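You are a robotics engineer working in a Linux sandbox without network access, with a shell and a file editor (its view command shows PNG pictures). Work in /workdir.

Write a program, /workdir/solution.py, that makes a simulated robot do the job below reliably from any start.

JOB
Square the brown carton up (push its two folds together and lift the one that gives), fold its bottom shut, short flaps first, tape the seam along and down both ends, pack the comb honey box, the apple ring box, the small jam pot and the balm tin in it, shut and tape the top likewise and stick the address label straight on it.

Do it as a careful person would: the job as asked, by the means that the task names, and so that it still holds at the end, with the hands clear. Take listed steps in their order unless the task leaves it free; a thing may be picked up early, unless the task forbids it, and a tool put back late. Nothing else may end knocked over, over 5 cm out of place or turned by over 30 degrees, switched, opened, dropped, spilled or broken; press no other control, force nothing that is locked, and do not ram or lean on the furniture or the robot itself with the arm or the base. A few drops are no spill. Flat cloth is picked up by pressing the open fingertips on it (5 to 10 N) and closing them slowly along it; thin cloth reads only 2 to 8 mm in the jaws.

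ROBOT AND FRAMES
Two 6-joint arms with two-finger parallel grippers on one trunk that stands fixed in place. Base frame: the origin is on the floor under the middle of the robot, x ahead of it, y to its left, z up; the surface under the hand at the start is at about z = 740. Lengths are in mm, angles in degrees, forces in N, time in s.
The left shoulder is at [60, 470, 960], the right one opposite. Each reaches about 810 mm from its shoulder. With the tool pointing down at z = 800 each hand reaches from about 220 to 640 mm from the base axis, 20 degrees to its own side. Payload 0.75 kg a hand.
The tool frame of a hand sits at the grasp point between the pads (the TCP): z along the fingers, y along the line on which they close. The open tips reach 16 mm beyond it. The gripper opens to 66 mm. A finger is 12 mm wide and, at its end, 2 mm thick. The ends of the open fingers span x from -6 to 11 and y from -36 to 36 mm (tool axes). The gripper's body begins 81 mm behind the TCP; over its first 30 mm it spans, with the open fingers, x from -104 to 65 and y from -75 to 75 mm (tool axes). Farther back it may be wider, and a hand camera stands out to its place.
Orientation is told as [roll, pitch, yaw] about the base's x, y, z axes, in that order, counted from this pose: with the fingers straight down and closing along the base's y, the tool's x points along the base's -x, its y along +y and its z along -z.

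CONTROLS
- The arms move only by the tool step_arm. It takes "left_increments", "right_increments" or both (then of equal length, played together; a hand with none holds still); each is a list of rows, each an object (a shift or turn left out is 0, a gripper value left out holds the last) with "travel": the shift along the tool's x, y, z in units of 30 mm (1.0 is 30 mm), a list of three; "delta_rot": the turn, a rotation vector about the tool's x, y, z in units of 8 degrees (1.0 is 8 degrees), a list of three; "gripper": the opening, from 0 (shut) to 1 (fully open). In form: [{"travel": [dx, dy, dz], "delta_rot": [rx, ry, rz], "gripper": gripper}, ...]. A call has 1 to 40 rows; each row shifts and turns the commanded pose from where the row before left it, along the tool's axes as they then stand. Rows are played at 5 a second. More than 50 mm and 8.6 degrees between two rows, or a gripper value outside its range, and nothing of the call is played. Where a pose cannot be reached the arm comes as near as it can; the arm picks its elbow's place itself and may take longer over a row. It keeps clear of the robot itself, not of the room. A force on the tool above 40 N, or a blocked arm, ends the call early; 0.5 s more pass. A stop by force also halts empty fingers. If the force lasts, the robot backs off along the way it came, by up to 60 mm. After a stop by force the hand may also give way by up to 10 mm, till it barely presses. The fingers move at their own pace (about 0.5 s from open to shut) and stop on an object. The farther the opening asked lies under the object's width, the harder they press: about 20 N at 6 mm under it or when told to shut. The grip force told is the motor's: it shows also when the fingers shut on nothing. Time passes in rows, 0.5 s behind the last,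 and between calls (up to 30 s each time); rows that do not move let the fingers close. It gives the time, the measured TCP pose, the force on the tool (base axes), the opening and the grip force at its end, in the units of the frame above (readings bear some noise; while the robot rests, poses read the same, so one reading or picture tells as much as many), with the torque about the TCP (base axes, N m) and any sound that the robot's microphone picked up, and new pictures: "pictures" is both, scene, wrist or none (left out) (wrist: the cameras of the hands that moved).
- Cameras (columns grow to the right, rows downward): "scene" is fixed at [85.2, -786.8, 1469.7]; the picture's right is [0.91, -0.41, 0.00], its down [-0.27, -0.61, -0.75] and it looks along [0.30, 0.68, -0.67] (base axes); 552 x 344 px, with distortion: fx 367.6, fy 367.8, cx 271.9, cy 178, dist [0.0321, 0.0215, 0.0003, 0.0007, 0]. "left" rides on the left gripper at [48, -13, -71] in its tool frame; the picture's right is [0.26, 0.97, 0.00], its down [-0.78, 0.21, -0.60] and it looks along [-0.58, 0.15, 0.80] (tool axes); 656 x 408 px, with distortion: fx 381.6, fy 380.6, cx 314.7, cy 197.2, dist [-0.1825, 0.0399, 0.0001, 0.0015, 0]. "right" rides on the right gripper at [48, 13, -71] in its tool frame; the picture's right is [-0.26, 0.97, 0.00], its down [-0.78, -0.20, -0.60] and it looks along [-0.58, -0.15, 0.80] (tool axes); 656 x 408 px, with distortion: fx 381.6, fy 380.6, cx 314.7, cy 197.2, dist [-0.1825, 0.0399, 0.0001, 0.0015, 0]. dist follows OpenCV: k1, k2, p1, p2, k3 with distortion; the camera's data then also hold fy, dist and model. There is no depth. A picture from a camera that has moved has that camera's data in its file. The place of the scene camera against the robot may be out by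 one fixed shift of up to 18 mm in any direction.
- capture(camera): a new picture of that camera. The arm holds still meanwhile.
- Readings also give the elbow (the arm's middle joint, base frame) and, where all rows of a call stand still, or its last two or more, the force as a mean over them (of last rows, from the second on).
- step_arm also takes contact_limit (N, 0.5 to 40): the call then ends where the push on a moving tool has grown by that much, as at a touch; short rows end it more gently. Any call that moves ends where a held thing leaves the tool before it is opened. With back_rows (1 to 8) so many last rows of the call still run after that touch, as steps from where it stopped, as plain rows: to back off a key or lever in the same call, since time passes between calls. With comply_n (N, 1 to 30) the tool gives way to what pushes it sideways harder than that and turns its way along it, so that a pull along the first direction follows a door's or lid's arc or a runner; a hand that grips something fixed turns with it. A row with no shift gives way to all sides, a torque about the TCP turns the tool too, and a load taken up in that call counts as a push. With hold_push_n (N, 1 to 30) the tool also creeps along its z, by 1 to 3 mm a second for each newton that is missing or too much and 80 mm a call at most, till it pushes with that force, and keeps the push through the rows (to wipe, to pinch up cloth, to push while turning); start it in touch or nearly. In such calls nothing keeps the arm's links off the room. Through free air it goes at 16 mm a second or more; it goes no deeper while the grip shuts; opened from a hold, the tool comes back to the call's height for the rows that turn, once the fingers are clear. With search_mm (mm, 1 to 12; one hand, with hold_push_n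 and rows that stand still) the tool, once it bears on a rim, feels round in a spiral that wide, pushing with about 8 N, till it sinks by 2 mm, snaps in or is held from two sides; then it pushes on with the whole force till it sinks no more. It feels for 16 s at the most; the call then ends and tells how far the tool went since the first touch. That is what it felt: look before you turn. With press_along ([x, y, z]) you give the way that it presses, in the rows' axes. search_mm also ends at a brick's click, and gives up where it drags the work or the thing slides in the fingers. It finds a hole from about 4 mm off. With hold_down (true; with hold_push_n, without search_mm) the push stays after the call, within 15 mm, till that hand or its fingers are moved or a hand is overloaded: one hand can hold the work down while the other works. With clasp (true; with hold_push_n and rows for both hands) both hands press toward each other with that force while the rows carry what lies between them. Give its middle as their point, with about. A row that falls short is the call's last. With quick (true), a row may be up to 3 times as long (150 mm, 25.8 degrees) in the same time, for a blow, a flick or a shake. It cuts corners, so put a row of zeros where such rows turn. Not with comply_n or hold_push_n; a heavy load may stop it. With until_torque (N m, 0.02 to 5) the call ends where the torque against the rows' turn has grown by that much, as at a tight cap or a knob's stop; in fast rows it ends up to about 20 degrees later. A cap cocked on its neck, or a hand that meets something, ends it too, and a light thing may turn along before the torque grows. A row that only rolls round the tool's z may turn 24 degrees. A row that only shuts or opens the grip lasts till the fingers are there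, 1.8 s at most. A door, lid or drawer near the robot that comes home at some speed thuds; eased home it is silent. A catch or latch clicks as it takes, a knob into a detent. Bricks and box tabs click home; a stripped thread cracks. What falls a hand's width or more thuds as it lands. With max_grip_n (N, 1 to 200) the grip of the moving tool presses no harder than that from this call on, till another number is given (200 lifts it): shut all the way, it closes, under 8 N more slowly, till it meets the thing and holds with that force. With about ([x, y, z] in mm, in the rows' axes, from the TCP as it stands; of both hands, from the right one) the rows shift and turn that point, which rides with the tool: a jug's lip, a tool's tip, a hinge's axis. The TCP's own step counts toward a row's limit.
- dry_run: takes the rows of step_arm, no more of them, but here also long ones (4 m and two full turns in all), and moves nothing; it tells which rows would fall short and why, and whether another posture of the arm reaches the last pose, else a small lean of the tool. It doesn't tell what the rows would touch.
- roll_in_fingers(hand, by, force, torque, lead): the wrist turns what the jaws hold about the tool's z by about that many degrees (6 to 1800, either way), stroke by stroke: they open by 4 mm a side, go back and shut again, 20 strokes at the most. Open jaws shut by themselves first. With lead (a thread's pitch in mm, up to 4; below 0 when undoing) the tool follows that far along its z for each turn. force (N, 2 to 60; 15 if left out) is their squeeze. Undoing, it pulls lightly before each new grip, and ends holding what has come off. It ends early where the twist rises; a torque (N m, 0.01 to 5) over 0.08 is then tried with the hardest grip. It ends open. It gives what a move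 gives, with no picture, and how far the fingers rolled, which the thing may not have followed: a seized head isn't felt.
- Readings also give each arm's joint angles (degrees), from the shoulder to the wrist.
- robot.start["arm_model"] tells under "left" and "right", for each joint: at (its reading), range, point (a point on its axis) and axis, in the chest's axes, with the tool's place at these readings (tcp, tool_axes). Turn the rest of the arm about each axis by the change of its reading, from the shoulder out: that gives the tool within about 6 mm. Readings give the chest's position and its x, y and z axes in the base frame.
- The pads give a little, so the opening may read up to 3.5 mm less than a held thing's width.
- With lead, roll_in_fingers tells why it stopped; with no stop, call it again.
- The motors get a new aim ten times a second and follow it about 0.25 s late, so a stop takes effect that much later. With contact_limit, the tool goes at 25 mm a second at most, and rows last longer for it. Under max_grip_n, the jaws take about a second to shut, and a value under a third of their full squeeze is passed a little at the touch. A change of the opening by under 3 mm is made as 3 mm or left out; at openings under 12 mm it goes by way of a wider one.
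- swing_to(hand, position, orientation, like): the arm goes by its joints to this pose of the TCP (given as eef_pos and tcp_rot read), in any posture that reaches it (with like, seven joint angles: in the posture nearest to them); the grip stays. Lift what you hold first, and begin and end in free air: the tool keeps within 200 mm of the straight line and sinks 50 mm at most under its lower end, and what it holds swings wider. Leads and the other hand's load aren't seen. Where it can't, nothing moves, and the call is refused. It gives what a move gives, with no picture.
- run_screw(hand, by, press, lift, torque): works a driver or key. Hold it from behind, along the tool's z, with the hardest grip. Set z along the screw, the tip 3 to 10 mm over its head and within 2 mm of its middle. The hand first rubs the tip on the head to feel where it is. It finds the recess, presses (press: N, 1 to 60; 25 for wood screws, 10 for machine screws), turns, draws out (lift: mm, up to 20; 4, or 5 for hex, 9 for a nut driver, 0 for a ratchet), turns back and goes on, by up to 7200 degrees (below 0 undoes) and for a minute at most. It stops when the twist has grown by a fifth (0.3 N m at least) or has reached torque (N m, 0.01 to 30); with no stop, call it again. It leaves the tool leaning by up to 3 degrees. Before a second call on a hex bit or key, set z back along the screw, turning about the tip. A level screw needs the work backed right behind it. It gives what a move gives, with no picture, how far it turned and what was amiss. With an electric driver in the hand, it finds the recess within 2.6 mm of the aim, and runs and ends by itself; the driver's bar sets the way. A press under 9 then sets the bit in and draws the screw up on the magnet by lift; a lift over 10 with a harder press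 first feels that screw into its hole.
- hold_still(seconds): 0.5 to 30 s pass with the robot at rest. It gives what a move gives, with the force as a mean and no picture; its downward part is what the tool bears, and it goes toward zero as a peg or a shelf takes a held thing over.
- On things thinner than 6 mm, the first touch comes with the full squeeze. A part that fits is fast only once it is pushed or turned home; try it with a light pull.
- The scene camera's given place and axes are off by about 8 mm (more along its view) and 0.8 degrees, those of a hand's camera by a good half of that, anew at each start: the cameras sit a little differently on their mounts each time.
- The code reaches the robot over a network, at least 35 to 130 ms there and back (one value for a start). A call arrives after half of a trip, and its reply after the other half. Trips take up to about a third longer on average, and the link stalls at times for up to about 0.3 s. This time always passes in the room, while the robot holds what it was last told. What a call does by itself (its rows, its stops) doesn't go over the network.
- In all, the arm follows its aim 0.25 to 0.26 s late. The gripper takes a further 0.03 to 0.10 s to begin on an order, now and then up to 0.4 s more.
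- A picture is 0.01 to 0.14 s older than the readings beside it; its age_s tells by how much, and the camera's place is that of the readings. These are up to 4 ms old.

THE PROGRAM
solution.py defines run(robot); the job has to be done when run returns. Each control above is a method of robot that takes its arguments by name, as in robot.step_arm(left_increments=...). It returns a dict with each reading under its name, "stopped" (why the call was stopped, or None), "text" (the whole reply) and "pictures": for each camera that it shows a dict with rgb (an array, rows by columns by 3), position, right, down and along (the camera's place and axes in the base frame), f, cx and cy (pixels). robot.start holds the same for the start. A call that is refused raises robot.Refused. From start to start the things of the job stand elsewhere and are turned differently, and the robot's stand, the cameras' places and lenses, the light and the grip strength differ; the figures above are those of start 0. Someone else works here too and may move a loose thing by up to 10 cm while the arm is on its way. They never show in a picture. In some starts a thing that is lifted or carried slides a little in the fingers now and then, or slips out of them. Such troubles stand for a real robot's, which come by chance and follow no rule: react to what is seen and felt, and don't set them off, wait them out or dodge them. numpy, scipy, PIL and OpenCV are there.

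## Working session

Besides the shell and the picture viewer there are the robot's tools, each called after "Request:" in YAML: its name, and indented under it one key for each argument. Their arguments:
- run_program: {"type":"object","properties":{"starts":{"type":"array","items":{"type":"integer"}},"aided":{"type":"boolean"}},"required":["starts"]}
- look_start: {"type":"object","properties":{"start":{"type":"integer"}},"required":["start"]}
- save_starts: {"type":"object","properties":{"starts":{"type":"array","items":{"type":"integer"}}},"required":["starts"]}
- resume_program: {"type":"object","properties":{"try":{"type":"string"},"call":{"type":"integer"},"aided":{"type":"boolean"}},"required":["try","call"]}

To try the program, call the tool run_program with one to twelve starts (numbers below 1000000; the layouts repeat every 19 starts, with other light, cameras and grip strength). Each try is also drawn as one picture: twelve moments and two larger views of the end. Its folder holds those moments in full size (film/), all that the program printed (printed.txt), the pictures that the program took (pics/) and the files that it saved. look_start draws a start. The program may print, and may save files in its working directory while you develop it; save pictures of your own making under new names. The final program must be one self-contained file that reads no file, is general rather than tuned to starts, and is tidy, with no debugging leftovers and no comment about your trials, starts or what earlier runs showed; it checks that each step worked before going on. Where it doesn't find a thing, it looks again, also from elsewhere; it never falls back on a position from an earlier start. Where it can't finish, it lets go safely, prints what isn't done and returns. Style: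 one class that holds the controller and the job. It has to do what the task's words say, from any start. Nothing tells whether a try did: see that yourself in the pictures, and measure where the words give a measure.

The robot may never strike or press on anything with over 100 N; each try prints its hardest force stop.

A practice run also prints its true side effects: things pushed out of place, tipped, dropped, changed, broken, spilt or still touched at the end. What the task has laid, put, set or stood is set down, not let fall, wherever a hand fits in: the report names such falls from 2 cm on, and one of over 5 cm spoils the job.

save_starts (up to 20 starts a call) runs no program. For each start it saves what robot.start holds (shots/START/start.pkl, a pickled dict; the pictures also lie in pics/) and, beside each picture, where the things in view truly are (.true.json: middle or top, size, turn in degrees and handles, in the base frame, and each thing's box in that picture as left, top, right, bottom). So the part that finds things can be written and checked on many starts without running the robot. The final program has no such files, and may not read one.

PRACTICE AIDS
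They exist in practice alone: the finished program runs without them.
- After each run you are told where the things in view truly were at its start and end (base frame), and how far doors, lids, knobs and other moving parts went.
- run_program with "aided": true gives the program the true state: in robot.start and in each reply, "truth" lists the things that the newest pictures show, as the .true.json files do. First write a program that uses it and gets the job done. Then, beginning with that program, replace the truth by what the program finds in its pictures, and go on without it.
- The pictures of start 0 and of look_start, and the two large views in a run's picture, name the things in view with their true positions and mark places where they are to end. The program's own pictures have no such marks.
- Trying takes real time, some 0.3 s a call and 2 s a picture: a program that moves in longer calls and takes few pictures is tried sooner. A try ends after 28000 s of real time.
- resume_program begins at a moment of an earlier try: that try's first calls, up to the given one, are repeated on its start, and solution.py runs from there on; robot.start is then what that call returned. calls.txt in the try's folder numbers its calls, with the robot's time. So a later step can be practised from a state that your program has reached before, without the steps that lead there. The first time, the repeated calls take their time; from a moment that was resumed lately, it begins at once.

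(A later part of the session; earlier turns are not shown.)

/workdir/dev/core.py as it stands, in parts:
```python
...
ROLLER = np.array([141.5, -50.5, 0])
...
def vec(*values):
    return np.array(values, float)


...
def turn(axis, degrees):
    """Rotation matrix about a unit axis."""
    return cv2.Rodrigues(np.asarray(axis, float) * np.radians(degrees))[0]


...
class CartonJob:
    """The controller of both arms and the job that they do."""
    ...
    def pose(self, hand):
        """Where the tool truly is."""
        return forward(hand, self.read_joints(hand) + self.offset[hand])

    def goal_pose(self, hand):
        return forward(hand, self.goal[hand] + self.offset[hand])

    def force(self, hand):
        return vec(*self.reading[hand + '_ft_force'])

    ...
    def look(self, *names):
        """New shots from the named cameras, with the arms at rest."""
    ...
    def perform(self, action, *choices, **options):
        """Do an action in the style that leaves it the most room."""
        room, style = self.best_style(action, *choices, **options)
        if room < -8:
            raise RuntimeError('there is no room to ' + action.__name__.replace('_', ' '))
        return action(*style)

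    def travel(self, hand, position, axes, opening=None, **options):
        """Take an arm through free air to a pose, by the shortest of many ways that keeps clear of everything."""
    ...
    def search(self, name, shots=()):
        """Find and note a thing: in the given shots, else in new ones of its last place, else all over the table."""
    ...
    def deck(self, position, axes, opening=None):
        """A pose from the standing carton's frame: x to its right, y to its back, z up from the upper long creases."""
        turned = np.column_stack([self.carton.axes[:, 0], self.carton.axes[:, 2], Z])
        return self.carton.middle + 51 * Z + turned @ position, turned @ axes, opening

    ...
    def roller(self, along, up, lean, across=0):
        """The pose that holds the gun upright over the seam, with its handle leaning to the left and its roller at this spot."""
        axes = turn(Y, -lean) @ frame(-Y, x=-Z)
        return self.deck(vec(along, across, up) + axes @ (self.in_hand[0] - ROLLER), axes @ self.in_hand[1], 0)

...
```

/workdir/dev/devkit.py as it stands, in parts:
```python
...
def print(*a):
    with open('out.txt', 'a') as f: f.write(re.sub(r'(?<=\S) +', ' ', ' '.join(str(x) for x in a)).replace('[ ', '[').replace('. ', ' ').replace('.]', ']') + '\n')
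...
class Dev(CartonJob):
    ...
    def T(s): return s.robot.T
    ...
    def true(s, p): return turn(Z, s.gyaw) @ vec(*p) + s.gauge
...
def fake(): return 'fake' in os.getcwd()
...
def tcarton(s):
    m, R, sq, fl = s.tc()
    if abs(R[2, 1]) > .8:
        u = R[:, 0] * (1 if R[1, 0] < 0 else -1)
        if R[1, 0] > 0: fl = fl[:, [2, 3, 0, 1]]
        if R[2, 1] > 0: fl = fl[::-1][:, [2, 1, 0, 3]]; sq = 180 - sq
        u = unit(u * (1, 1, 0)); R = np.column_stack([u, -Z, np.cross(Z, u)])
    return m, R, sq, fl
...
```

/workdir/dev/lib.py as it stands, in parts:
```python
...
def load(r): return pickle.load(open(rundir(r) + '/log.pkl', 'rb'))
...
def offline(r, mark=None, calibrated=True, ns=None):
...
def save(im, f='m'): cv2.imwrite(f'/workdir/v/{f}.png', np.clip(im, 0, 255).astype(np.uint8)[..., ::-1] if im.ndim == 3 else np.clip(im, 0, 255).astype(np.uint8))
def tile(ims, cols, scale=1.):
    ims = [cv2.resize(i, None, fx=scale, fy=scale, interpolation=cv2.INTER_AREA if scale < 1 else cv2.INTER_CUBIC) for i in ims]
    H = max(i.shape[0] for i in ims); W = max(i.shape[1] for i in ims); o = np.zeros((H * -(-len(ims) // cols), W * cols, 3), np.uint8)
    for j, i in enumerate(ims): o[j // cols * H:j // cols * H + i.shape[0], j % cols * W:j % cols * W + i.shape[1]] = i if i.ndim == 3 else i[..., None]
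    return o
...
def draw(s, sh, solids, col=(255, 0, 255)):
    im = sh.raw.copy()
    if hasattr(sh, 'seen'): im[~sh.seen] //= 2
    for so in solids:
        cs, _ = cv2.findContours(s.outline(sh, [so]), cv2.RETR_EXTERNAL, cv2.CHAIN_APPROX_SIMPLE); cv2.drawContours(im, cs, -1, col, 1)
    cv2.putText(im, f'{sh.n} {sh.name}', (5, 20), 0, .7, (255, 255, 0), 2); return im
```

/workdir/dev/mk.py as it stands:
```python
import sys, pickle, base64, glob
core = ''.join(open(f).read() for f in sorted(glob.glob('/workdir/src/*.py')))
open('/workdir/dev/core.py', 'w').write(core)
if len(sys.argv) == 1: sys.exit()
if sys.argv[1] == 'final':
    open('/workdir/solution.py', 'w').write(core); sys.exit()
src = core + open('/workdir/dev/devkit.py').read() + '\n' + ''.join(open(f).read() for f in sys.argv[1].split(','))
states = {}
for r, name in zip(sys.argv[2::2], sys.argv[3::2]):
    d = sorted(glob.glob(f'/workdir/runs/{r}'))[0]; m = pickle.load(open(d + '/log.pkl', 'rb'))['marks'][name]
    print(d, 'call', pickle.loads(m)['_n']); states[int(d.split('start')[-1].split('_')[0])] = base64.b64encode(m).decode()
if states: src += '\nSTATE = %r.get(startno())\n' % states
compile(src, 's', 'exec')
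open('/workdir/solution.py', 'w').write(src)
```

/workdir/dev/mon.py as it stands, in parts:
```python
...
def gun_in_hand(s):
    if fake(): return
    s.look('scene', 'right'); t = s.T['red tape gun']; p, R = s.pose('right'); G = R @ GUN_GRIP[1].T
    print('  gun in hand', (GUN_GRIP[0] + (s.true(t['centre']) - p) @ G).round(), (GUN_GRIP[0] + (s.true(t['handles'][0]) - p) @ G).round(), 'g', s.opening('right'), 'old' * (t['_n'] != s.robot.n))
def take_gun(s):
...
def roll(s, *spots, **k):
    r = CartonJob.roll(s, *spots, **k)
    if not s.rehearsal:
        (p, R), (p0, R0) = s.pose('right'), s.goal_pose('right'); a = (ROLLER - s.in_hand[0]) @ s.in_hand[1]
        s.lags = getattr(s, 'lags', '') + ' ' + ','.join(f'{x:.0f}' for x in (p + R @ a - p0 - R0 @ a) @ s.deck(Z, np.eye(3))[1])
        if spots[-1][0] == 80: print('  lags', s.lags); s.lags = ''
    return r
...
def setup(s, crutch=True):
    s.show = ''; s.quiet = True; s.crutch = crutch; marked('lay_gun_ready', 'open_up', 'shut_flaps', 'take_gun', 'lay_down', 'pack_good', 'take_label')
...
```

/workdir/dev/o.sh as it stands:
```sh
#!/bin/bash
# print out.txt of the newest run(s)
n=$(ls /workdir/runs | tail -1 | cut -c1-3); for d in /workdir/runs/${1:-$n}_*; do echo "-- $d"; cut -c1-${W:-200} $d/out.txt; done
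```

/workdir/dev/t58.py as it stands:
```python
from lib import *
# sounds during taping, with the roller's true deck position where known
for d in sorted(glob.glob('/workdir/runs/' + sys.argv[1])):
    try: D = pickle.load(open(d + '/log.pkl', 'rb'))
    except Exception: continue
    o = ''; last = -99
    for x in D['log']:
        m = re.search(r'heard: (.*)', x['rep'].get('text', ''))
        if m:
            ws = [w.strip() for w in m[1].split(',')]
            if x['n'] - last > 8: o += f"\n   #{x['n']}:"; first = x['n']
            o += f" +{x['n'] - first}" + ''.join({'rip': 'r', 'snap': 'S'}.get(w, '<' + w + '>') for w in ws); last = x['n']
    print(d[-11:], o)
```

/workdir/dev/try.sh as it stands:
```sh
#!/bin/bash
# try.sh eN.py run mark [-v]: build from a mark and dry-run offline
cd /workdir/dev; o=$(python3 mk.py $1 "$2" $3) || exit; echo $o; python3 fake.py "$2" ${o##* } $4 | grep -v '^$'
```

View /workdir/v/m.png

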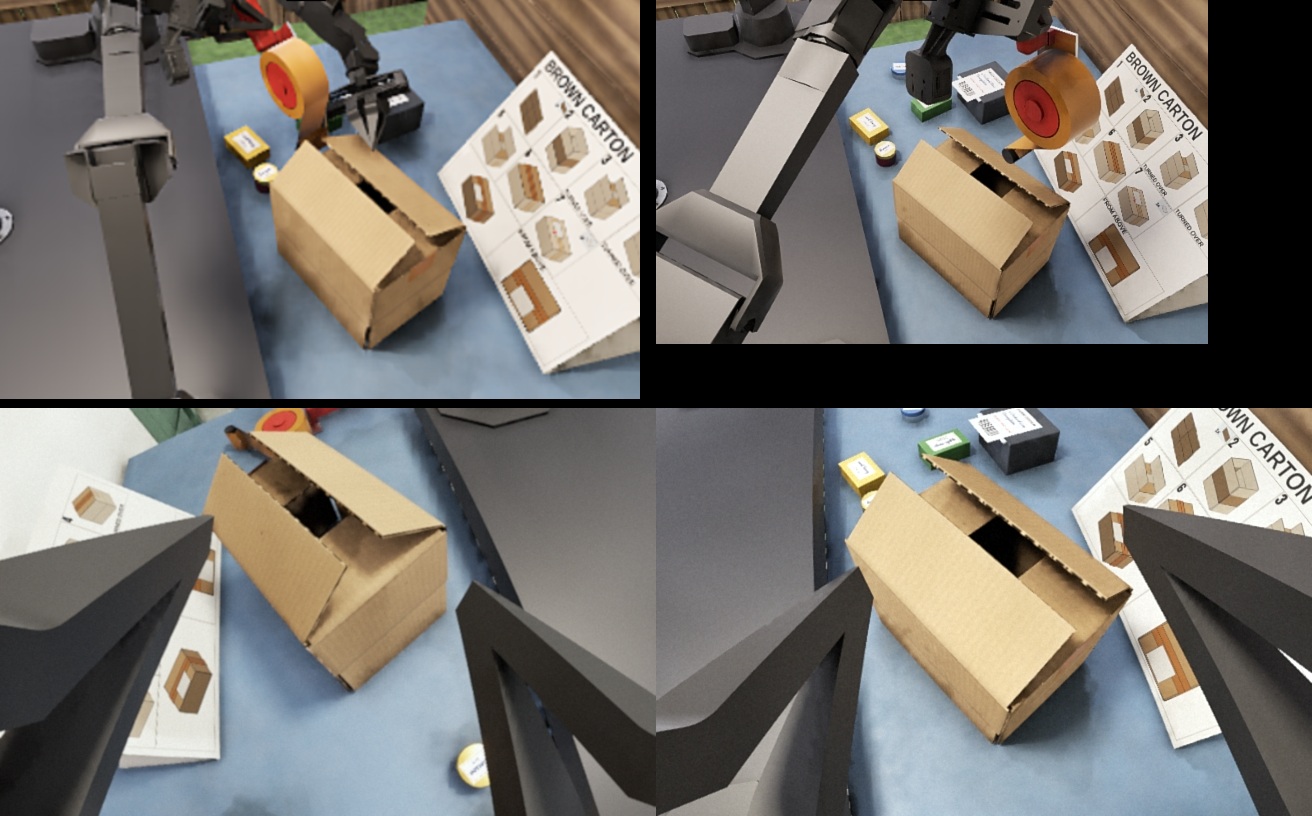

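```bash
cd /workdir/dev; grep -l "ROLLER" e*.py t*.py; for f in $(grep -l "ROLLER" e2*.py | tail -2); do echo "## $f"; cat $f | cut -c1-260; done; python3 - <<'E'
from lib import *
D=load('059_start29'); x=[x for x in D['log'] if x['n']==107][0]; print(x['T']['red tape gun']); print([x for x in D['log'] if x['n']==113][0]['rep']['text'][:900])
E
grep -n "" ../runs/059_start29/printed.txt | head
```

```text
e19.py
t19.py
{'name': 'red tape gun', 'centre': [392.0, -626.0, 875.0], 'size': [307.0, 125.0, 58.0], 'yaw': 7.0, 'tilt': 3, 'foot_top_z': [838.0, 912.0], 'handles': [[301.0, -655.0, 880.0]], '_n': 107}
clock: 342.1
left_eef_pos: [344.0, -106.7, 940.8]
left_tcp_rot: [6.3, -62.4, -103.5]
left_ft_force: [-0.5, 1.1, 16.0]
left_moment: [-0.1, 0.1, -0.07]
left_grip_width: 28.1
left_grasp_force: 0.1
left_joint angles: [52.8, 37.9, 0.0, 77.2, 76.6, 38.9, -100.0]
left_elbow: [200.1, 285.8, 1160.0]
right_eef_pos: [368.0, -167.1, 1136.4]
right_tcp_rot: [20.9, 53.9, -141.6]
right_ft_force: [-0.8, -7.8, -0.8]
right_moment: [-0.1, -0.17, 0.17]
right_grip_width: 21.8
right_grasp_force: 32.8
right_joint angles: [61.3, -10.6, 0.0, 104.4, -50.5, 53.7, -127.4]
right_elbow: [61.0, -467.0, 1266.0]
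right joints allow a turn about the tool's z of: [300.0, -40.0]
chest position: [-0.1, 0.2, 960.1]
chest axes: [[1.0, 0.0, 0.0002], [0.0, 1.0, -0.0001], [-0.0002, 0.0001, 1.0]]
heard: snap
```

```bash
cd /workdir/dev; python3 t58.py '0[34][0-9]*' | grep -B1 "#" | grep -v "^--" | cut -c1-200 | tail -70
```

```text
031_start24 
   #98: +0r +4r +8r +10r +12rr
032_start24 
   #116: +0rr +2rr
033_start24 
   #124: +0S
034_start24 
   #136: +0S
035_start24 
   #134: +0S
038_start18 
   #78: +0r +2rrr +8rrr +10rS
045_start18 
   #308: +0r +2rrr
048_start18 
   #312: +0rrr +6rrr +8SrSr +10S
049_start18 
   #311: +0rr +2r +4rrr +10rrr +11r +13S
```

```bash
cd /workdir/dev; cat e19.py | cut -c1-300; echo; cat e20.py | cut -c1-300;  for r in 031 032 033 034 035; do echo "-- $r"; tail -22 ../runs/${r}_start24/out.txt | cut -c1-170; done | head -90
```

```text
def gunpose(s):
    p, G = s.tpose('red tape gun'); s.gun = vec(*p[:2], np.degrees(np.arctan2(G[1, 0], G[0, 0])))
def deckof(s):
    m, R = s.tc()[:2]; u = R[:, 0] * -np.sign(R[1, 0]); return m + 51 * Z, np.column_stack([u, np.cross(Z, u), Z])
def truegun(s):
    t = s.T['red tape gun']; c = s.true(t['centre']); h = s.true(t['handles'][0]); yaw = t['yaw'] + s.gyaw; tp, tR = s.pose('right')
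    from scipy.optimize import least_squares
    G0 = tR @ s.in_hand[1].T
    def f(r):
        G = turn(r, 1) @ G0
        return np.r_[c + G @ vec(-94, -17, 0) - h, 1.5 * (np.degrees(np.arccos(np.clip(G[2, 2], -1, 1))) - t['tilt']), .3 * (G[:, 1] - tR[:, 1]) * 57]
    G = turn(least_squares(f, np.zeros(3)).x, 1) @ G0
    return c, G
def rep(s, tag=''):
    known = ('wall', 'flap', 'box', 'pot', 'tin', 'feeder', 'leaflet', 'carton', 'inside')
    new = {k: {a: b for a, b in t.items() if a not in ('name', 'box', '_n', 'foot_top_z')} for k, t in s.T.items() if not any(k.endswith(x) for x in known) and k not in ('red tape gun', 'address label') and t['_n'] >= s.robot.n - 1}
    tp, tR = s.pose('right'); c, G = truegun(s); o, D = deckof(s)
    print('  ', tag, 'roller', (D.T @ (c + G @ ROLLER - o)).round(), 'tcp in gun', (G.T @ (tp - c)).round(), 'turn', turn_vector(G.T @ tR @ GUN_GRIP[1].T).round(), 'F', s.force('right').round(), 'M', s.reading['right_moment'], 'e', (tp - s.goal_pose('right')[0]).round(), 'n', s.robot.n, new or '')
def step(s, *a, **k):
    s.move(right=[s.roller(*x) for x in a], **{'speed': 40, **k}); s.look('left', 'scene'); rep(s, a[-1])

def regrip(s):
    c, G = truegun(s); tp, tR = s.pose('right'); s.in_hand = G.T @ (tp - c), G.T @ tR

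def exp(s):
    s.show = 'Cb'; s.quiet = True
    if not STATE: s.begin()
    s.tthings(); s.things['carton'] = s.lying_carton(*s.flat)
    s.open_carton(*s.flat); s.locate(); s.mark('open'); place = vec(385, -205)
    s.stand_up(place); s.look('scene'); s.mark('stood'); s.square_up(place); s.locate(); s.mark('square')
    s.crease_short_flaps(); s.locate(); s.mark('creased'); s.shut_flaps(); s.locate(); s.mark('shut')
-- 031
#92 227s L[352 -156 944] e[5 -5 31] F[0 1 15] g28 C[352 -227 876] y-87 t0 W89 b[l90 r90 f90 b90]
#94 229s L[352 -156 944] e[5 -5 31] F[0 1 16] g28 C[352 -227 876] y-87 t0 W89 b[l90 r90 f90 b90]
   (150, -35, -3) roller [148.  -4. -36.] tcp in gun [-47. -17.  -4.] turn [ 1. -2. -0.] F [ -2.   2. -10.] M [0.1, -0.28, 0.02] e [-1.  0. -2.] n 94 
#97 234s L[352 -156 944] e[5 -5 31] F[0 1 14] g28 C[352 -227 876] y-87 t0 W89 b[l90 r90 f90 b90]
   (128, -35, -3) roller [135.  -1. -39.] tcp in gun [-48. -17.  -4.] turn [-1. -2. -0.] F [-5. -6. -8.] M [-0.28, -0.16, 0.13] e [-1. -3. -3.] n 97 
#99 236s L[352 -156 944] e[5 -5 31] F[0 0 14] g28 C[352 -227 876] y-87 t0 W89 b[l90 r90 f90 b90]
   (120, -35, -3) roller [137.  -1. -41.] tcp in gun [-48. -16.  -4.] turn [-1. -2. -1.] F [-6. -8. -8.] M [-0.55, -0.11, 0.08] e [-1. -5. -4.] n 99 
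#101 238s L[352 -156 944] e[5 -5 31] F[0 0 15] g28 C[352 -227 876] y-87 t0 W89 b[l90 r90 f90 b90]
   (112, -35, -3) roller [134.  -1. -42.] tcp in gun [-48. -17.  -4.] turn [-0. -3. -3.] F [-6. -8. -9.] M [-0.71, -0.15, 0.12] e [-0. -6. -4.] n 101 
#103 242s L[352 -156 944] e[5 -5 31] F[0 0 15] g28 C[352 -226 876] y-87 t0 W89 b[l90 r90 f90 b90]
   (118, -10, -3) roller [137.  -1. -20.] tcp in gun [-48. -16.  -4.] turn [-1. -3. -3.] F [  1.  -1. -10.] M [-0.41, -0.18, 0.05] e [-1. -3. -6.] n 103 
#105 247s L[352 -156 944] e[5 -5 31] F[-1 1 15] g28 C[352 -226 876] y-87 t0 W89 b[l90 r90 f90 b90]
   (110, 18, 10) roller [112.   1.  14.] tcp in gun [-49. -17.  -5.] turn [ 0. -4. -1.] F [-3. -5. -9.] M [0.25, -0.09, 0.16] e [-2. -1. -3.] n 105 
#107 250s L[352 -156 944] e[5 -5 31] F[0 0 14] g28 C[350 -227 876] y-87 t0 W89 b[l90 r90 f90 b90]
   (110, 2, 10) roller [110.   3.  13.] tcp in gun [-48. -17.  -5.] turn [ 1. -0. -0.] F [ 1.  2. 18.] M [-0.19, 0.16, -0.15] e [ 2.  0. 11.] n 107 
#109 253s L[352 -156 944] e[5 -5 31] F[0 0 15] g28 C[350 -227 876] y-87 t0 W89 b[l90 r90 f90 b90]
   (60, 2, 10) roller [62.  3. 13.] tcp in gun [-48. -16.  -4.] turn [-0. -0. -0.] F [-4. -8.  5.] M [-0.07, -0.1, 0.09] e [ 1. -4. 12.] n 109 
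#111 257s L[352 -156 944] e[5 -5 31] F[0 0 16] g28 C[350 -227 876] y-87 t0 W89 b[l90 r90 f90 b90]
   (0, 2, 10) roller [ 4.  2. 13.] tcp in gun [-49. -17.  -5.] turn [-0. -0. -1.] F [-2. -8.  6.] M [-0.13, -0.11, 0.11] e [ 1. -4. 12.] n 111 
== mark half at call 111
-- 032
#115 264s L[426 17 934] e[0 1 -2] F[-14 10 0] g66 C[350 -226 876] y-87 t0 W89 b[l90 r90 f90 b90]
#117 268s L[426 18 934] e[1 1 -2] F[-9 5 0] g66 C[350 -226 876] y-87 t0 W89 b[l90 r90 f90 b90]
   (-60, 2, 15) roller [-55.   3.  13.] tcp in gun [-49. -16.  -5.] turn [-1. -0. -0.] F [-2. -8.  6.] M [-0.29, -0.1, 0.1] e [ 2. -3. 12.] n 117 
#119 272s L[427 18 934] e[1 1 -3] F[-6 4 0] g66 C[350 -227 876] y-87 t0 W89 b[l90 r90 f90 b90]
   (-112, 4, 25) roller [-101.    0.   14.] tcp in gun [-49. -17.  -5.] turn [ 0. -0. -1.] F [ -3. -13.   3.] M [-0.54, -0.21, 0.12] e [ 2. -3.  9.] n 119 
== mark edge at call 119
#121 276s L[427 18 933] e[1 1 -3] F[-5 3 0] g66 C[349 -228 876] y-87 t0 W89 b[l90 r90 f90 b90]
   (-140, 0, 33) roller [-143.   -8.   -9.] tcp in gun [-49. -16.  -5.] turn [-0. -0. -0.] F [ -4. -19. -10.] M [0.37, 0.08, 0.18] e [-2.  2. -8.] n 121 
#123 279s L[427 18 933] e[1 1 -3] F[-4 2 1] g66 C[349 -227 876] y-87 t0 W89 b[l90 r90 f90 b90]
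   (-140, -20, 33) roller [-145.   -8.  -31.] tcp in gun [-49. -16.  -6.] turn [-0. -1. -0.] F [ 4. 21. -0.] M [0.1, -0.08, -0.13] e [ -2.   4. -10.] n 123 
#125 282s L[427 18 933] e[1 2 -4] F[-4 3 1] g66 C[349 -227 876] y-87 t0 W89 b[l90 r90 f90 b90]
   (-140, -45, 33) roller [-144.   -8.  -55.] tcp in gun [-48. -17.  -5.] turn [-0. -0. -0.] F [ 4. 18. -2.] M [0.09, -0.05, -0.16] e [ -2.   3. -10.] n 125 
#127 284s L[427 18 933] e[1 2 -4] F[-3 2 1] g66 C[350 -229 876] y-87 t0 W89 b[l90 r90 f90 b90]
   (-134, -45, 33) roller [-143.  -12.  -57.] tcp in gun [-48. -16.  -6.] turn [ 1. -0.  0.] F [ 4. 19. -2.] M [0.15, -0.04, -0.13] e [ -3.   4. -11.] n 127 
#129 288s L[427 18 932] e[1 2 -4] F[-2 2 1] g66 C[350 -240 876] y-87 t0 W89 b[l90 r90 f90 b90]
   (-138, -45, 22) roller [-156.  -11.  -55.] tcp in gun [-48. -16.  -6.] turn [ 1. -0.  0.] F [ 4. 15. -3.] M [0.09, -0.08, -0.12] e [-2.  3. -9.] n 129 
#131 291s L[427 18 932] e[1 2 -4] F[-3 2 0] g66 C[350 -240 876] y-87 t0 W89 b[l90 r90 f90 b90]
   (-170, -45, 22) roller [-186.  -12.  -55.] tcp in gun [-49. -16.  -5.] turn [ 1. -0.  0.] F [ -5. -16.  -8.] M [0.3, -0.14, 0.1] e [-3.  1. -9.] n 131 
-- 033
no view
#121 278s L[427 18 934] e[1 1 -3] F[-4 4 1] g66 C[350 -226 876] y-87 t0 W89 b[l90 r90 f90 b90]
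   (-146, -28, 30) roller [-149.  -10.  -38.] tcp in gun [-49. -16.  -5.] turn [ 1. -0. -0.] F [ 4. 18. -1.] M [0.07, -0.05, -0.14] e [-3.  2. -9.] n 121 
#123 282s L[427 18 933] e[1 2 -3] F[-4 3 1] g66 C[350 -226 876] y-87 t0 W89 b[l90 r90 f90 b90]
   (-148, -28, 15) roller [-151.  -10.  -39.] tcp in gun [-49. -17.  -5.] turn [ 0. -0. -0.] F [ 4. 14. -2.] M [0.01, -0.04, -0.1] e [ -2.   2. -10.] n 123 
#125 285s L[427 18 933] e[1 2 -4] F[-4 2 1] g66 C[349 -227 876] y-87 t0 W89 b[l90 r90 f90 b90]
   (-152, -28, 5) roller [-157.  -10.  -35.] tcp in gun [-48. -17.  -5.] turn [-0. -0. -0.] F [ 2.  6. -5.] M [0.26, -0.16, 0.13] e [-3.  2. -7.] n 125 
#127 288s L[427 18 932] e[1 2 -4] F[-2 2 0] g66 C[349 -228 876] y-87 t0 W89 b[l90 r90 f90 b90]
   (-153, -25, -3) roller [-160.   -9.  -28.] tcp in gun [-49. -17.  -5.] turn [ 0. -0.  0.] F [ 4. 11.  0.] M [0.15, 0.04, -0.16] e [-3.  2. -4.] n 127 
#129 290s L[427 18 932] e[1 2 -5] F[-3 2 1] g66 C[349 -228 876] y-87 t0 W89 b[l90 r90 f90 b90]
   (-160, -25, -3) roller [-165.   -8.  -29.] tcp in gun [-48. -17.  -5.] turn [ 1. -0.  0.] F [-2. -9. -6.] M [0.25, -0.09, 0.13] e [-2.  0. -5.] n 129 
#131 294s L[427 18 932] e[1 2 -5] F[-3 2 0] g66 C[349 -228 876] y-87 t0 W89 b[l90 r90 f90 b90]
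   (-190, -20, 0) roller [-192.  -11.  -28.] tcp in gun [-48. -17.  -5.] turn [ 0. -0. -1.] F [ -3. -11.  -8.] M [0.21, -0.02, 0.13] e [-3.  1. -8.] n 131 
#133 299s L[427 18 931] e[1 1 -6] F[-2 0 0] g66 C[349 -228 876] y-87 t0 W89 b[l90 r90 f90 b90]
   (-200, 40, 10) roller [-203.  -10.   32.] tcp in gun [-49. -17.  -5.] turn [ 1. -0. -0.] F [ -4. -16. -13.] M [0.25, 0.01, 0.15] e [-2.  2. -7.] n 133 
== mark cut at call 133
-- 034
#121 274s L[419 -17 960] e[1 1 -3] F[-14 14 -2] g66 C[350 -227 876] y-87 t0 W89 b[l90 r90 f90 b90]
#123 281s L[419 -18 959] e[0 0 -3] F[-8 8 -1] g66 C[350 -227 876] y-87 t0 W89 b[l90 r90 f90 b90]
   (np.float64(-173.14912265733952), np.float64(-26.414586181062766), 20) roller [-176.   -9.  -38.] tcp in gun [-49. -16.  -6.] turn [ 1. -0. -0.] F [ 4. 19. -0.] M [0.0
#125 284s L[419 -18 960] e[0 0 -3] F[-7 6 0] g66 C[350 -227 876] y-87 t0 W89 b[l90 r90 f90 b90]
   (np.float64(-168.58868952864367), np.float64(-32.14783638153149), 17) roller [-171.  -10.  -44.] tcp in gun [-48. -17.  -5.] turn [ 0. -0. -0.] F [ 5. 16. -2.] M [0.02
#127 286s L[419 -18 959] e[0 0 -3] F[-8 5 -1] g66 C[350 -227 876] y-87 t0 W89 b[l90 r90 f90 b90]
   (np.float64(-166.42640687119285), np.float64(-34.42640687119285), 12) roller [-167.  -10.  -46.] tcp in gun [-49. -16.  -5.] turn [ 1. -0. -0.] F [ 4. 14. -2.] M [0.01
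#129 289s L[419 -18 959] e[0 0 -3] F[-5 5 0] g66 C[349 -227 876] y-87 t0 W89 b[l90 r90 f90 b90]
   (np.float64(-164.14783638153148), np.float64(-36.588689528643656), 8) roller [-168.  -11.  -46.] tcp in gun [-48. -17.  -5.] turn [-0. -0. -0.] F [ 2. 12. -1.] M [0.11
#131 292s L[419 -18 959] e[0 0 -3] F[-5 4 -1] g66 C[350 -229 876] y-87 t0 W89 b[l90 r90 f90 b90]
   (np.float64(-162.56725658119234), np.float64(-37.96266658713868), 3) roller [-172.   -8.  -41.] tcp in gun [-49. -17.  -5.] turn [-1. -1. -0.] F [ 4. 14.  1.] M [0.15,
#133 295s L[419 -18 958] e[0 0 -4] F[-5 3 1] g66 C[350 -236 876] y-87 t0 W89 b[l90 r90 f90 b90]
   (np.float64(-160.9396885195395), np.float64(-39.280645216403315), -2) roller [-179.   -7.  -37.] tcp in gun [-49. -16.  -5.] turn [-0. -0. -0.] F [ 3. 13.  3.] M [0.26
#135 299s L[418 -18 958] e[-1 0 -4] F[-4 3 0] g66 C[350 -238 876] y-87 t0 W89 b[l90 r90 f90 b90]
   (-200, -20, 0) roller [-212.  -10.  -29.] tcp in gun [-49. -17.  -4.] turn [ 0. -0. -0.] F [ -3. -11.  -8.] M [0.25, -0.02, 0.12] e [-3.  1. -8.] n 135 
#137 303s L[418 -18 957] e[0 0 -5] F[-4 2 0] g66 C[350 -238 876] y-87 t0 W89 b[l90 r90 f90 b90]
   (-210, 60, 10) roller [-222.  -10.   51.] tcp in gun [-49. -17.  -5.] turn [ 0. -0.  0.] F [ -5. -17. -13.] M [0.24, 0.04, 0.13] e [-2.  2. -8.] n 137 
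== mark cut at call 137
-- 035
#121 274s L[424 -21 961] e[1 0 -3] F[-13 13 -2] g66 C[350 -227 876] y-87 t0 W89 b[l90 r90 f90 b90]
#123 280s L[423 -22 961] e[1 0 -3] F[-8 8 -1] g66 C[350 -227 876] y-87 t0 W89 b[l90 r90 f90 b90]
   (-146, -15, 34) roller [-150.   -7.  -28.] tcp in gun [-49. -16.  -5.] turn [-0. -0.  0.] F [1. 6. 1.] M [0.09, -0.02, -0.18] e [ -1.   3. -11.] n 123 
#125 284s L[423 -22 961] e[1 -1 -3] F[-6 5 0] g66 C[351 -265 876] y-87 t0 W89 b[l90 r90 f90 b90]
   (-90, -15, 48) roller [-135.   -9.  -24.] tcp in gun [-48. -16.  -5.] turn [ 0. -0. -0.] F [-2. -7. -4.] M [0.4, 0.11, 0.07] e [-2.  2. -5.] n 125 
#127 286s L[423 -22 960] e[1 -1 -4] F[-6 5 0] g66 C[351 -281 876] y-87 t0 W89 b[l90 r90 f90 b90]
   (-80, -15, 52) roller [-135.   -1.  -31.] tcp in gun [-55. -16.  -5.] turn [-0. -2.  1.] F [ -3. -14.  -6.] M [0.46, 0.09, 0.12] e [-2.  2. -7.] n 127 
#129 289s L[423 -22 960] e[1 -1 -4] F[-5 4 1] g66 C[351 -288 876] y-87 t0 W89 b[l90 r90 f90 b90]
   (-72, -40, 54) roller [-134.    1.  -57.] tcp in gun [-55. -16.  -5.] turn [-1. -2.  0.] F [ 1.  2. -1.] M [0.36, 0.12, -0.01] e [-2.  3. -9.] n 129 
#131 291s L[423 -22 960] e[1 -1 -4] F[-4 5 0] g66 C[351 -301 876] y-86 t0 W89 b[l90 r90 f90 b90]
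   (-60, -40, 54) roller [-135.    2.  -60.] tcp in gun [-55. -17.  -5.] turn [-1. -2.  1.] F [ 4. 19. -4.] M [0.24, -0.05, -0.14] e [ -2.   2. -11.] n 131 
#133 294s L[424 -22 959] e[1 -1 -5] F[-5 3 0] g66 C[351 -301 876] y-86 t0 W89 b[l90 r90 f90 b90]
   (-100, -40, 45) roller [-176.    4.  -58.] tcp in gun [-54. -16.  -5.] turn [-0. -3.  1.] F [-3. -8. -7.] M [0.21, -0.12, -0.17] e [ -1.   2. -10.] n 133 
```

```bash
cd /workdir/dev; cat > tg.py <<'E'
def deckof(s):
    m, R = tcarton(s)[:2]; u = R[:, 0]; return m + 51 * Z, np.column_stack([u, np.cross(Z, u), Z])
def truegun(s):
    from scipy.optimize import least_squares
    t = s.T['red tape gun']; c = s.true(t['centre']); h = s.true(t['handles'][0]); tp, tR = s.pose('right'); G0 = tR @ s.in_hand[1].T
    def f(r):
        G = turn(r, 1) @ G0
        return np.r_[c + G @ vec(-94, -17, 0) - h, 1.5 * (np.degrees(np.arccos(np.clip(G[2, 2], -1, 1))) - t['tilt']), .1 * r]
    return c, turn(least_squares(f, np.zeros(3)).x, 1) @ G0
def heard(s, n0):
    return ''.join({'rip': 'r', 'snap': 'S'}.get(w.strip(), w) for x in s.robot.log[n0:] for m in [re.search(r'heard: (.*)', x['rep'].get('text', ''))] if m for w in m[1].split(','))
def fine_roll(s, *spots, **k):
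    if s.rehearsal or fake(): return CartonJob.roll(s, *spots, **k)
    for sp in spots:
        n0 = len(s.robot.log); r = CartonJob.roll(s, sp, pictures='scene', **k); c, G = truegun(s); o, D = deckof(s); Gd = D.T @ G
        (p, R), (p0, R0) = s.pose('right'), s.goal_pose('right'); a = (ROLLER - s.in_hand[0]) @ s.in_hand[1]
        print(f'  #{s.robot.n}', np.array(sp).round(), 'true', (D.T @ (c + G @ ROLLER - o)).round(), f'lean {np.degrees(np.arctan2(Gd[0, 0], -Gd[2, 0])):.0f} yaw {np.degrees(np.arcsin(Gd[0, 2])):.0f} roll {np.degrees(np.arcsin(Gd[2, 2])):.0f}',
              'lag', ((p + R @ a - p0 - R0 @ a) @ s.deck(Z, np.eye(3))[1]).round(), 'F', (s.force('right') @ D).round(), 'C', (o - s.deck(0 * Z, Z)[0]).round()[:2], tcarton(s)[3][0].round(), heard(s, n0), 'old' * (s.T['red tape gun']['_n'] != s.robot.n))
    return r
E
cat > e35.py <<'E'
def exp(s):
    setup(s); Dev.roll = fine_roll
    s.perform(s.start_tape, (12, 16, 8, 4))
E
./try.sh mon.py,tg.py,e35.py 059_start29 take_gun | tail -3
```

```text
/workdir/runs/059_start29 call 107Traceback (most recent call last):
  File "/workdir/dev/fake.py", line 30, in <module>
    print(''.join(l[:200] for l in open('out.txt') if not l.startswith('#') or '-v' in sys.argv))
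                                   ~~~~^^^^^^^^^^^
FileNotFoundError: [Errno 2] No such file or directory: 'out.txt'
```

Request:
resume_program:
  try: "059_start29"
  call: 107
  aided: true

```text
start 29: the program ran to its end; ended at 351 s after 14 calls; force stops 0; side effects: parcel front bottom is still touched; parcel gun is still touched; picture: runs/060_start29/film.png
truly, at the start (base frame, mm): brown carton middle [446.0, -108.0, 742.0], turned -95.0 degrees; comb honey box middle [247.0, 149.0, 755.0], turned -67.0 degrees; brown carton inside top [401.0, -104.0, 828.0], turned -95.0 degrees; apple ring box middle [388.0, 98.0, 758.0], turned -163.0 degrees; small jam pot middle [265.0, 49.0, 759.0], turned 26.0 degrees; balm tin middle [372.0, 335.0, 753.0], turned 168.0 degrees; address label middle [523.0, 155.0, 815.0], turned -78.0 degrees; label feeder middle [548.0, 161.0, 777.0], turned -78.0 degrees; brown carton left bottom flap middle [359.0, -64.0, 749.0], turned to 0.0 degrees (shut 90.0, open 0.0); brown carton front bottom flap middle [352.0, -99.0, 742.0], turned to 0.0 degrees (shut 90.0, open 0.0); brown carton back bottom flap middle [336.0, -268.0, 752.0], turned to 0.0 degrees (shut 90.0, open 0.0); brown carton left wall middle [449.0, -73.0, 749.0], turned to 2.0 degrees (shut 90.0, open 0.0); brown carton right bottom flap middle [336.0, -304.0, 745.0], turned to -0.0 degrees (shut 90.0, open 0.0); brown carton back wall middle [429.0, -277.0, 752.0], turned to 178.0 degrees (shut 90.0, open 0.0); brown carton right wall middle [426.0, -312.0, 745.0], turned to 2.0 degrees (shut 90.0, open 0.0); brown carton left top flap middle [538.0, -82.0, 749.0], turned to 0.0 degrees (shut 90.0, open 0.0)
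truly, at the end (base frame, mm): brown carton middle [293.0, -219.0, 876.0], turned -68.0 degrees; comb honey box middle [247.0, 149.0, 755.0], turned -67.0 degrees; brown carton inside top [373.0, -186.0, 921.0], turned -68.0 degrees; apple ring box middle [410.0, 178.0, 758.0], turned -163.0 degrees; small jam pot middle [265.0, 49.0, 759.0], turned 26.0 degrees; balm tin middle [372.0, 335.0, 753.0], turned 168.0 degrees; address label middle [523.0, 155.0, 815.0], turned -78.0 degrees; brown carton left bottom flap middle [344.0, -114.0, 923.0], turned to 90.0 degrees (shut 90.0, open 0.0); red tape gun middle [390.0, -199.0, 1091.0], turned -51.0 degrees; brown carton left wall middle [328.0, -73.0, 876.0], turned to 89.7 degrees (shut 90.0, open 0.0); brown carton front bottom flap middle [330.0, -204.0, 943.0], turned to 68.5 degrees (shut 90.0, open 0.0); brown carton back bottom flap middle [414.0, -171.0, 927.0], turned to 90.3 degrees (shut 90.0, open 0.0); brown carton back wall middle [454.0, -155.0, 876.0], turned to 90.3 degrees (shut 90.0, open 0.0); brown carton right bottom flap middle [403.0, -260.0, 923.0], turned to 90.0 degrees (shut 90.0, open 0.0); brown carton left top flap middle [328.0, -73.0, 787.0], turned to -0.0 degrees (shut 90.0, open 0.0); brown carton front top flap middle [294.0, -218.0, 783.0], turned to 1.6 degrees (shut 90.0, open 0.0)
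truly, parts that move: brown carton left bottom flap turns from 90 (shut) to 0 (open) degrees: 0 at the start, -0.1 to 95.1 on the way, 90 at the end; brown carton front bottom flap turns from 90 (shut) to 0 (open) degrees: 0 at the start, 0 to 90.3 on the way, 68.5 at the end; brown carton back bottom flap turns from 90 (shut) to 0 (open) degrees: 0 at the start, -2.2 to 90.3 on the way, 90.3 at the end; brown carton left wall turns from 90 (shut) to 0 (open) degrees: 2 at the start, 2 to 135 on the way, 89.7 at the end; brown carton right bottom flap turns from 90 (shut) to 0 (open) degrees: -0 at the start, -0 to 96.5 on the way, 90 at the end; brown carton back wall turns from 90 (shut) to 0 (open) degrees: 178 at the start, 45 to 178 on the way, 90.3 at the end; brown carton right wall turns from 90 (shut) to 0 (open) degrees: 2 at the start, 2 to 132.8 on the way, 89.7 at the end; brown carton left top flap turns from 90 (shut) to 0 (open) degrees: 0 at the start, 0 to 0 on the way, -0 at the end
```

```bash
cd /workdir/dev; ./o.sh
```

```text
-- /workdir/runs/060_start29
  #109 [152 -31 16] true [151 14 -29] lean 16 yaw -0 roll -3 lag [-4 3 2] F [-3 10 -1] C [-2 1] [90 90 90 90] 
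  #111 [110 -31 16] true [136 11 -29] lean 21 yaw -1 roll -3 lag [18 -1 2] F [9 -7 -9] C [-2 1] [90 90 90 90] r 
  #112 [112 -6 16] true [137 12 -9] lean 21 yaw -0 roll -3 lag [13 -3 -1] F [4 1 -12] C [-2 3] [90 90 90 90] r 
  #113 [110 -33 16] true [135 16 -28] lean 21 yaw 1 roll -4 lag [16 2 5] F [7 -1 -1] C [-2 1] [90 90 90 90] 
  #114 [113 -6 16] true [135 16 -7] lean 20 yaw -0 roll -4 lag [11 -1 -1] F [2 1 -11] C [-2 2] [90 90 90 90] r 
  #115 [140 -2 17] true [145 15 -4] lean 18 yaw -2 roll -4 lag [-3 -0 -1] F [-4 7 -2] C [-2 1] [90 90 90 90] 
  #116 [138 18 20] true [141 15 18] lean 20 yaw -0 roll -4 lag [-2 0 1] F [3 -6 -7] C [-2 1] [90 90 90 90] 
  #117 [124 26 21] true [128 15 26] lean 22 yaw -0 roll -4 lag [-3 -1 1] F [4 -7 -9] C [-2 1] [90 90 90 90] 
  #118 [110 22 21] true [114 15 22] lean 22 yaw -0 roll -4 lag [-3 -0 1] F [4 -7 -10] C [-2 1] [90 90 90 90] 
  #119 [110 2 19] true [113 21 14] lean 20 yaw -1 roll -6 lag [-2 6 13] F [-4 6 7] C [-2 1] [90 90 90 90] 
  #120 [0 2 15] true [12 22 14] lean 17 yaw -0 roll -5 lag [5 7 13] F [7 -6 1] C [-2 1] [90 90 90 90] S 
```

```bash
cd /workdir/dev; cat > e35.py <<'E'
def exp(s):
    setup(s); Dev.roll = fine_roll
    s.travel('right', *s.roller(165, 45, 28))
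    for sp in ((110, 35, 18), (40, 35, 16), (152, -31, 16)):
        if sp[0] == 152: s.roll((160, 35, 18))
        s.roll(sp, rest=1); s.look('left', 'right', 'scene'); print(s.robot.n)
E
./try.sh mon.py,tg.py,e35.py 059_start29 take_gun | tail -3
```

```text
110
112
115
```

Request:
resume_program:
  try: "059_start29"
  call: 107
  aided: true

```text
start 29: the program ran to its end; ended at 336 s after 8 calls; force stops 0; side effects: parcel back bottom is still touched; parcel front bottom is still touched; parcel gun is still touched; picture: runs/061_start29/film.png
truly, at the start (base frame, mm): brown carton middle [446.0, -108.0, 742.0], turned -95.0 degrees; comb honey box middle [247.0, 149.0, 755.0], turned -67.0 degrees; brown carton inside top [401.0, -104.0, 828.0], turned -95.0 degrees; apple ring box middle [388.0, 98.0, 758.0], turned -163.0 degrees; small jam pot middle [265.0, 49.0, 759.0], turned 26.0 degrees; balm tin middle [372.0, 335.0, 753.0], turned 168.0 degrees; address label middle [523.0, 155.0, 815.0], turned -78.0 degrees; label feeder middle [548.0, 161.0, 777.0], turned -78.0 degrees; brown carton left bottom flap middle [359.0, -64.0, 749.0], turned to 0.0 degrees (shut 90.0, open 0.0); brown carton front bottom flap middle [352.0, -99.0, 742.0], turned to 0.0 degrees (shut 90.0, open 0.0); brown carton back bottom flap middle [336.0, -268.0, 752.0], turned to 0.0 degrees (shut 90.0, open 0.0); brown carton left wall middle [449.0, -73.0, 749.0], turned to 2.0 degrees (shut 90.0, open 0.0); brown carton right bottom flap middle [336.0, -304.0, 745.0], turned to -0.0 degrees (shut 90.0, open 0.0); brown carton back wall middle [429.0, -277.0, 752.0], turned to 178.0 degrees (shut 90.0, open 0.0); brown carton right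 wall middle [426.0, -312.0, 745.0], turned to 2.0 degrees (shut 90.0, open 0.0); brown carton left top flap middle [538.0, -82.0, 749.0], turned to 0.0 degrees (shut 90.0, open 0.0)
truly, at the end (base frame, mm): brown carton middle [295.0, -218.0, 876.0], turned -69.0 degrees; comb honey box middle [247.0, 149.0, 755.0], turned -67.0 degrees; apple ring box middle [410.0, 178.0, 758.0], turned -163.0 degrees; balm tin middle [372.0, 335.0, 753.0], turned 168.0 degrees; address label middle [523.0, 155.0, 815.0], turned -78.0 degrees; brown carton left bottom flap middle [347.0, -113.0, 923.0], turned to 90.0 degrees (shut 90.0, open 0.0); brown carton left wall middle [331.0, -73.0, 876.0], turned to 89.7 degrees (shut 90.0, open 0.0); red tape gun middle [441.0, -336.0, 1048.0], turned -56.0 degrees; brown carton back bottom flap middle [416.0, -171.0, 927.0], turned to 90.3 degrees (shut 90.0, open 0.0); brown carton front bottom flap middle [335.0, -202.0, 927.0], turned to 90.3 degrees (shut 90.0, open 0.0); brown carton right bottom flap middle [404.0, -259.0, 923.0], turned to 90.0 degrees (shut 90.0, open 0.0); brown carton front top flap middle [294.0, -218.0, 783.0], turned to -0.3 degrees (shut 90.0, open 0.0); brown carton right wall middle [420.0, -300.0, 876.0], turned to 89.7 degrees (shut 90.0, open 0.0); brown carton right top flap middle [420.0, -300.0, 787.0], turned to 0.0 degrees (shut 90.0, open 0.0); label feeder middle [548.0, 161.0, 777.0], turned -78.0 degrees; leaflet middle [688.0, -232.0, 873.0], turned -92.0 degrees
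truly, parts that move: brown carton left bottom flap turns from 90 (shut) to 0 (open) degrees: 0 at the start, 0 to 90 on the way, 90 at the end; brown carton front bottom flap turns from 90 (shut) to 0 (open) degrees: 0 at the start, 0 to 90.3 on the way, 90.3 at the end; brown carton back bottom flap turns from 90 (shut) to 0 (open) degrees: 0 at the start, 0 to 90.3 on the way, 90.3 at the end; brown carton left wall turns from 90 (shut) to 0 (open) degrees: 2 at the start, 2 to 89.7 on the way, 89.7 at the end; brown carton right bottom flap turns from 90 (shut) to 0 (open) degrees: -0 at the start, -0 to 90 on the way, 90 at the end; brown carton back wall turns from 90 (shut) to 0 (open) degrees: 178 at the start, 90.3 to 178 on the way, 90.3 at the end; brown carton right wall turns from 90 (shut) to 0 (open) degrees: 2 at the start, 2 to 89.7 on the way, 89.7 at the end; brown carton left top flap turns from 90 (shut) to 0 (open) degrees: 0 at the start, 0 to 0 on the way, 0 at the end
```

```bash
cd /workdir/dev; ./o.sh; rm -f ../v/m.png; python3 - <<'E'
from lib import *
s, shots, D = offline('061_start29', 'take_gun') if 0 else offline('061_start29')
print([(x.n, x.name) for x in shots])
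save(tile([draw(s, x, []) for x in shots], 3, .62))
E
```

```text
-- /workdir/runs/061_start29
  #109 [110 35 18] true [107 12 37] lean 17 yaw 0 roll -3 lag [-5 1 2] F [2 -4 -10] C [-2 1] [90 90 90 90] 
110
  #111 [40 35 16] true [40 12 35] lean 16 yaw 1 roll -3 lag [-2 -0 1] F [6 -6 -10] C [-2 1] [90 90 90 90] 
112
  #113 [160 35 18] true [158 15 34] lean 17 yaw 0 roll -3 lag [-3 2 -0] F [-3 8 1] C [-2 1] [90 90 90 90] 
  #114 [152 -31 16] true [153 14 -28] lean 16 yaw 2 roll -3 lag [-1 3 3] F [-0 -1 1] C [-2 1] [90 90 90 90] 
115
[(110, 'left'), (110, 'right'), (110, 'scene'), (112, 'left'), (112, 'right'), (112, 'scene'), (115, 'left'), (115, 'right'), (115, 'scene')]
```

View /workdir/v/m.png

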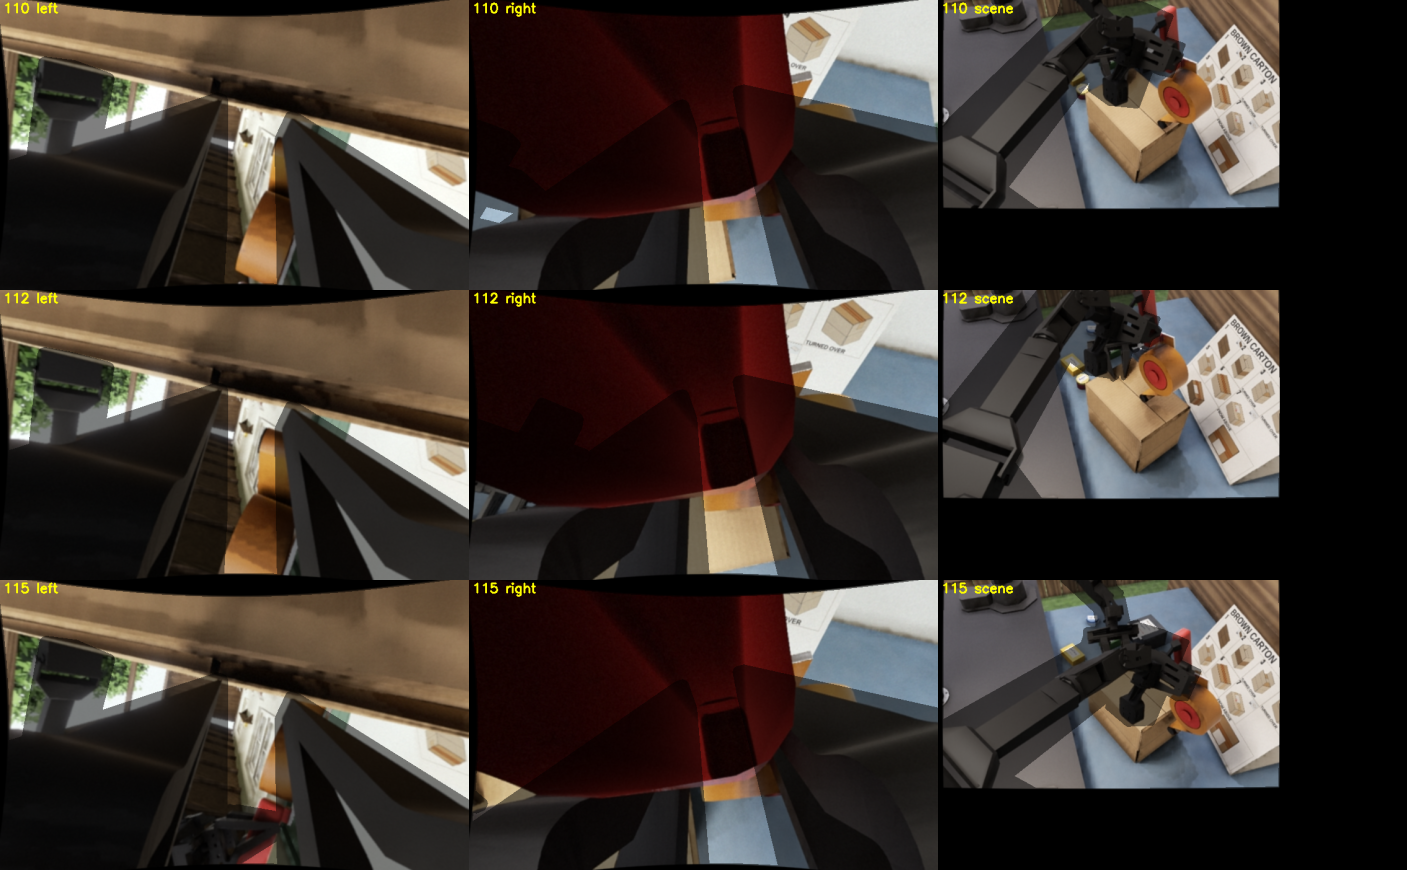

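```bash
cd /workdir/dev; grep -h "gun in hand" ../runs/059_start{20,26,27,33,35,29}/out.txt | tr '\n' ';' | sed 's/gun in hand//g; s/  */ /g'; echo; rm -f ../v/m.png; python3 - <<'E'
from lib import *
import json
for f in sorted(glob.glob('/workdir/shots/*/start.pkl'), key=lambda f: int(f.split('/')[-2]))[:40]:
    p = pickle.load(open(f, 'rb'))['pictures']['scene']; print(f.split('/')[-2], np.round(p['position']).astype(int), round(p['f']), end='; ')
ims = []
for k in (20, 26, 27, 33, 35):
    D = load(f'059_start{k}'); ns = [x['n'] for x in D['log'] if 'snap' in x['rep'].get('text', '')]
    n = next(x['n'] for x in D['shots'] if x['n'] > ns[0] and x['args'][0] == 'scene')
    ims.append(cv2.imread(f'../runs/059_start{k}/c{n:03d}_scene.png')[..., ::-1]); print(k, n, np.round(next(x for x in D['shots'] if x['n'] == n and x['args'][0] == 'scene')['args'][1]['position']))
save(tile(ims, 3, .85))
E
```

```text
 [5 -0 -1] [-88 -17 3] g 21.7 ; [9 -1 1] [-85 -16 -1] g 21.9 ; [12 -0 -3] [-81 -17 1] g 21.7 ; [10 -0 0] [-84 -16 -1] g 21.8 ; [16 0 -27] [-69 -17 11] g 21.7 ; [32 -1 -4] [-62 -16 9] g 21.6 ; [-1 -1 -115] [-94 -20 -114] g 0.0 ; [512 205 49] [513 214 144] g 0.0 old; [2 -0 -5] [-91 -18 0] g 21.6 ; [2 2 4] [-92 -13 -9] g 21.8 ; [8 -0 -2] [-85 -18 1] g 21.6 ; [8 2 0] [-86 -13 -1] g 21.8 ; [-31 -45 -117] [-125 -59 -116] g 0.0 ; [443 273 86] [442 273 181] g 0.0 old; [6 -0 -2] [-87 -19 2] g 21.6 ; [16 10 -15] [-71 -16 14] g 21.8 ; [3 -1 -1] [-91 -18 2] g 21.6 ; [-5 1 -4] [-99 -15 -0] g 21.7 ; [2 -2 1] [-92 -16 2] g 22.0 ; [-1 -0 -3] [-95 -16 0] g 21.7 ; [6 -2 3] [-88 -16 2] g 22.0 ; [2 0 -4] [-91 -15 -1] g 21.7 ; [17 -1 -1] [-77 -17 6] g 22.0 ; [-5 0 -4] [-97 -16 -0] g 21.7 ; [5 -1 1] [-89 -17 3] g 22.0 ; [-2 -1 -2] [-96 -17 2] g 21.7 ; [1 2 -1] [-92 -12 -1] g 21.8 ; [0 -1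 -3] [-93 -17 1] g 21.7 ; [5 1 0] [-89 -13 -2] g 21.7 ; [2 -2 1] [-91 -19 0] g 21.4 ; [6 -1 10] [-89 -12 6] g 21.8 ; [3 -2 -0] [-91 -19 -0] g 21.4 ; [-3 2 -4] [-97 -15 1] g 21.8 ; [1 0 -3] [-91 -17 1] g 21.8 ; [-2 2 -4] [-95 -15 2] g 21.8 ;
0 [  85 -787 1470] 368; 1 [-263  413 1771] 468; 2 [ 161 -823 1417] 362; 3 [-395  700 2022] 468; 4 [ 280 -698 1530] 375; 5 [-345 -752 1681] 468; 6 [-338 -596 1880] 468; 7 [ 386  742 1372] 420; 8 [ -48  295 1605] 360; 9 [  105 -1038  1658] 468; 10 [-178 -908 1689] 468; 11 [-101  483 1484] 420; 12 [ 172  658 1940] 468; 13 [ 201 -549 1587] 342; 14 [  64 -846 1408] 468; 15 [ 131 -832 1416] 468; 16 [-198  515 1354] 433; 17 [  51 -858 1897] 468; 18 [ -34  255 1609] 468; 20 292 [ 163. -736. 1468.]
26 298 [ 332.  722. 1394.]
27 232 [ 274. -875. 1449.]
33 169 [-317.  726. 1555.]
35 176 [-284. -828. 1757.]
```

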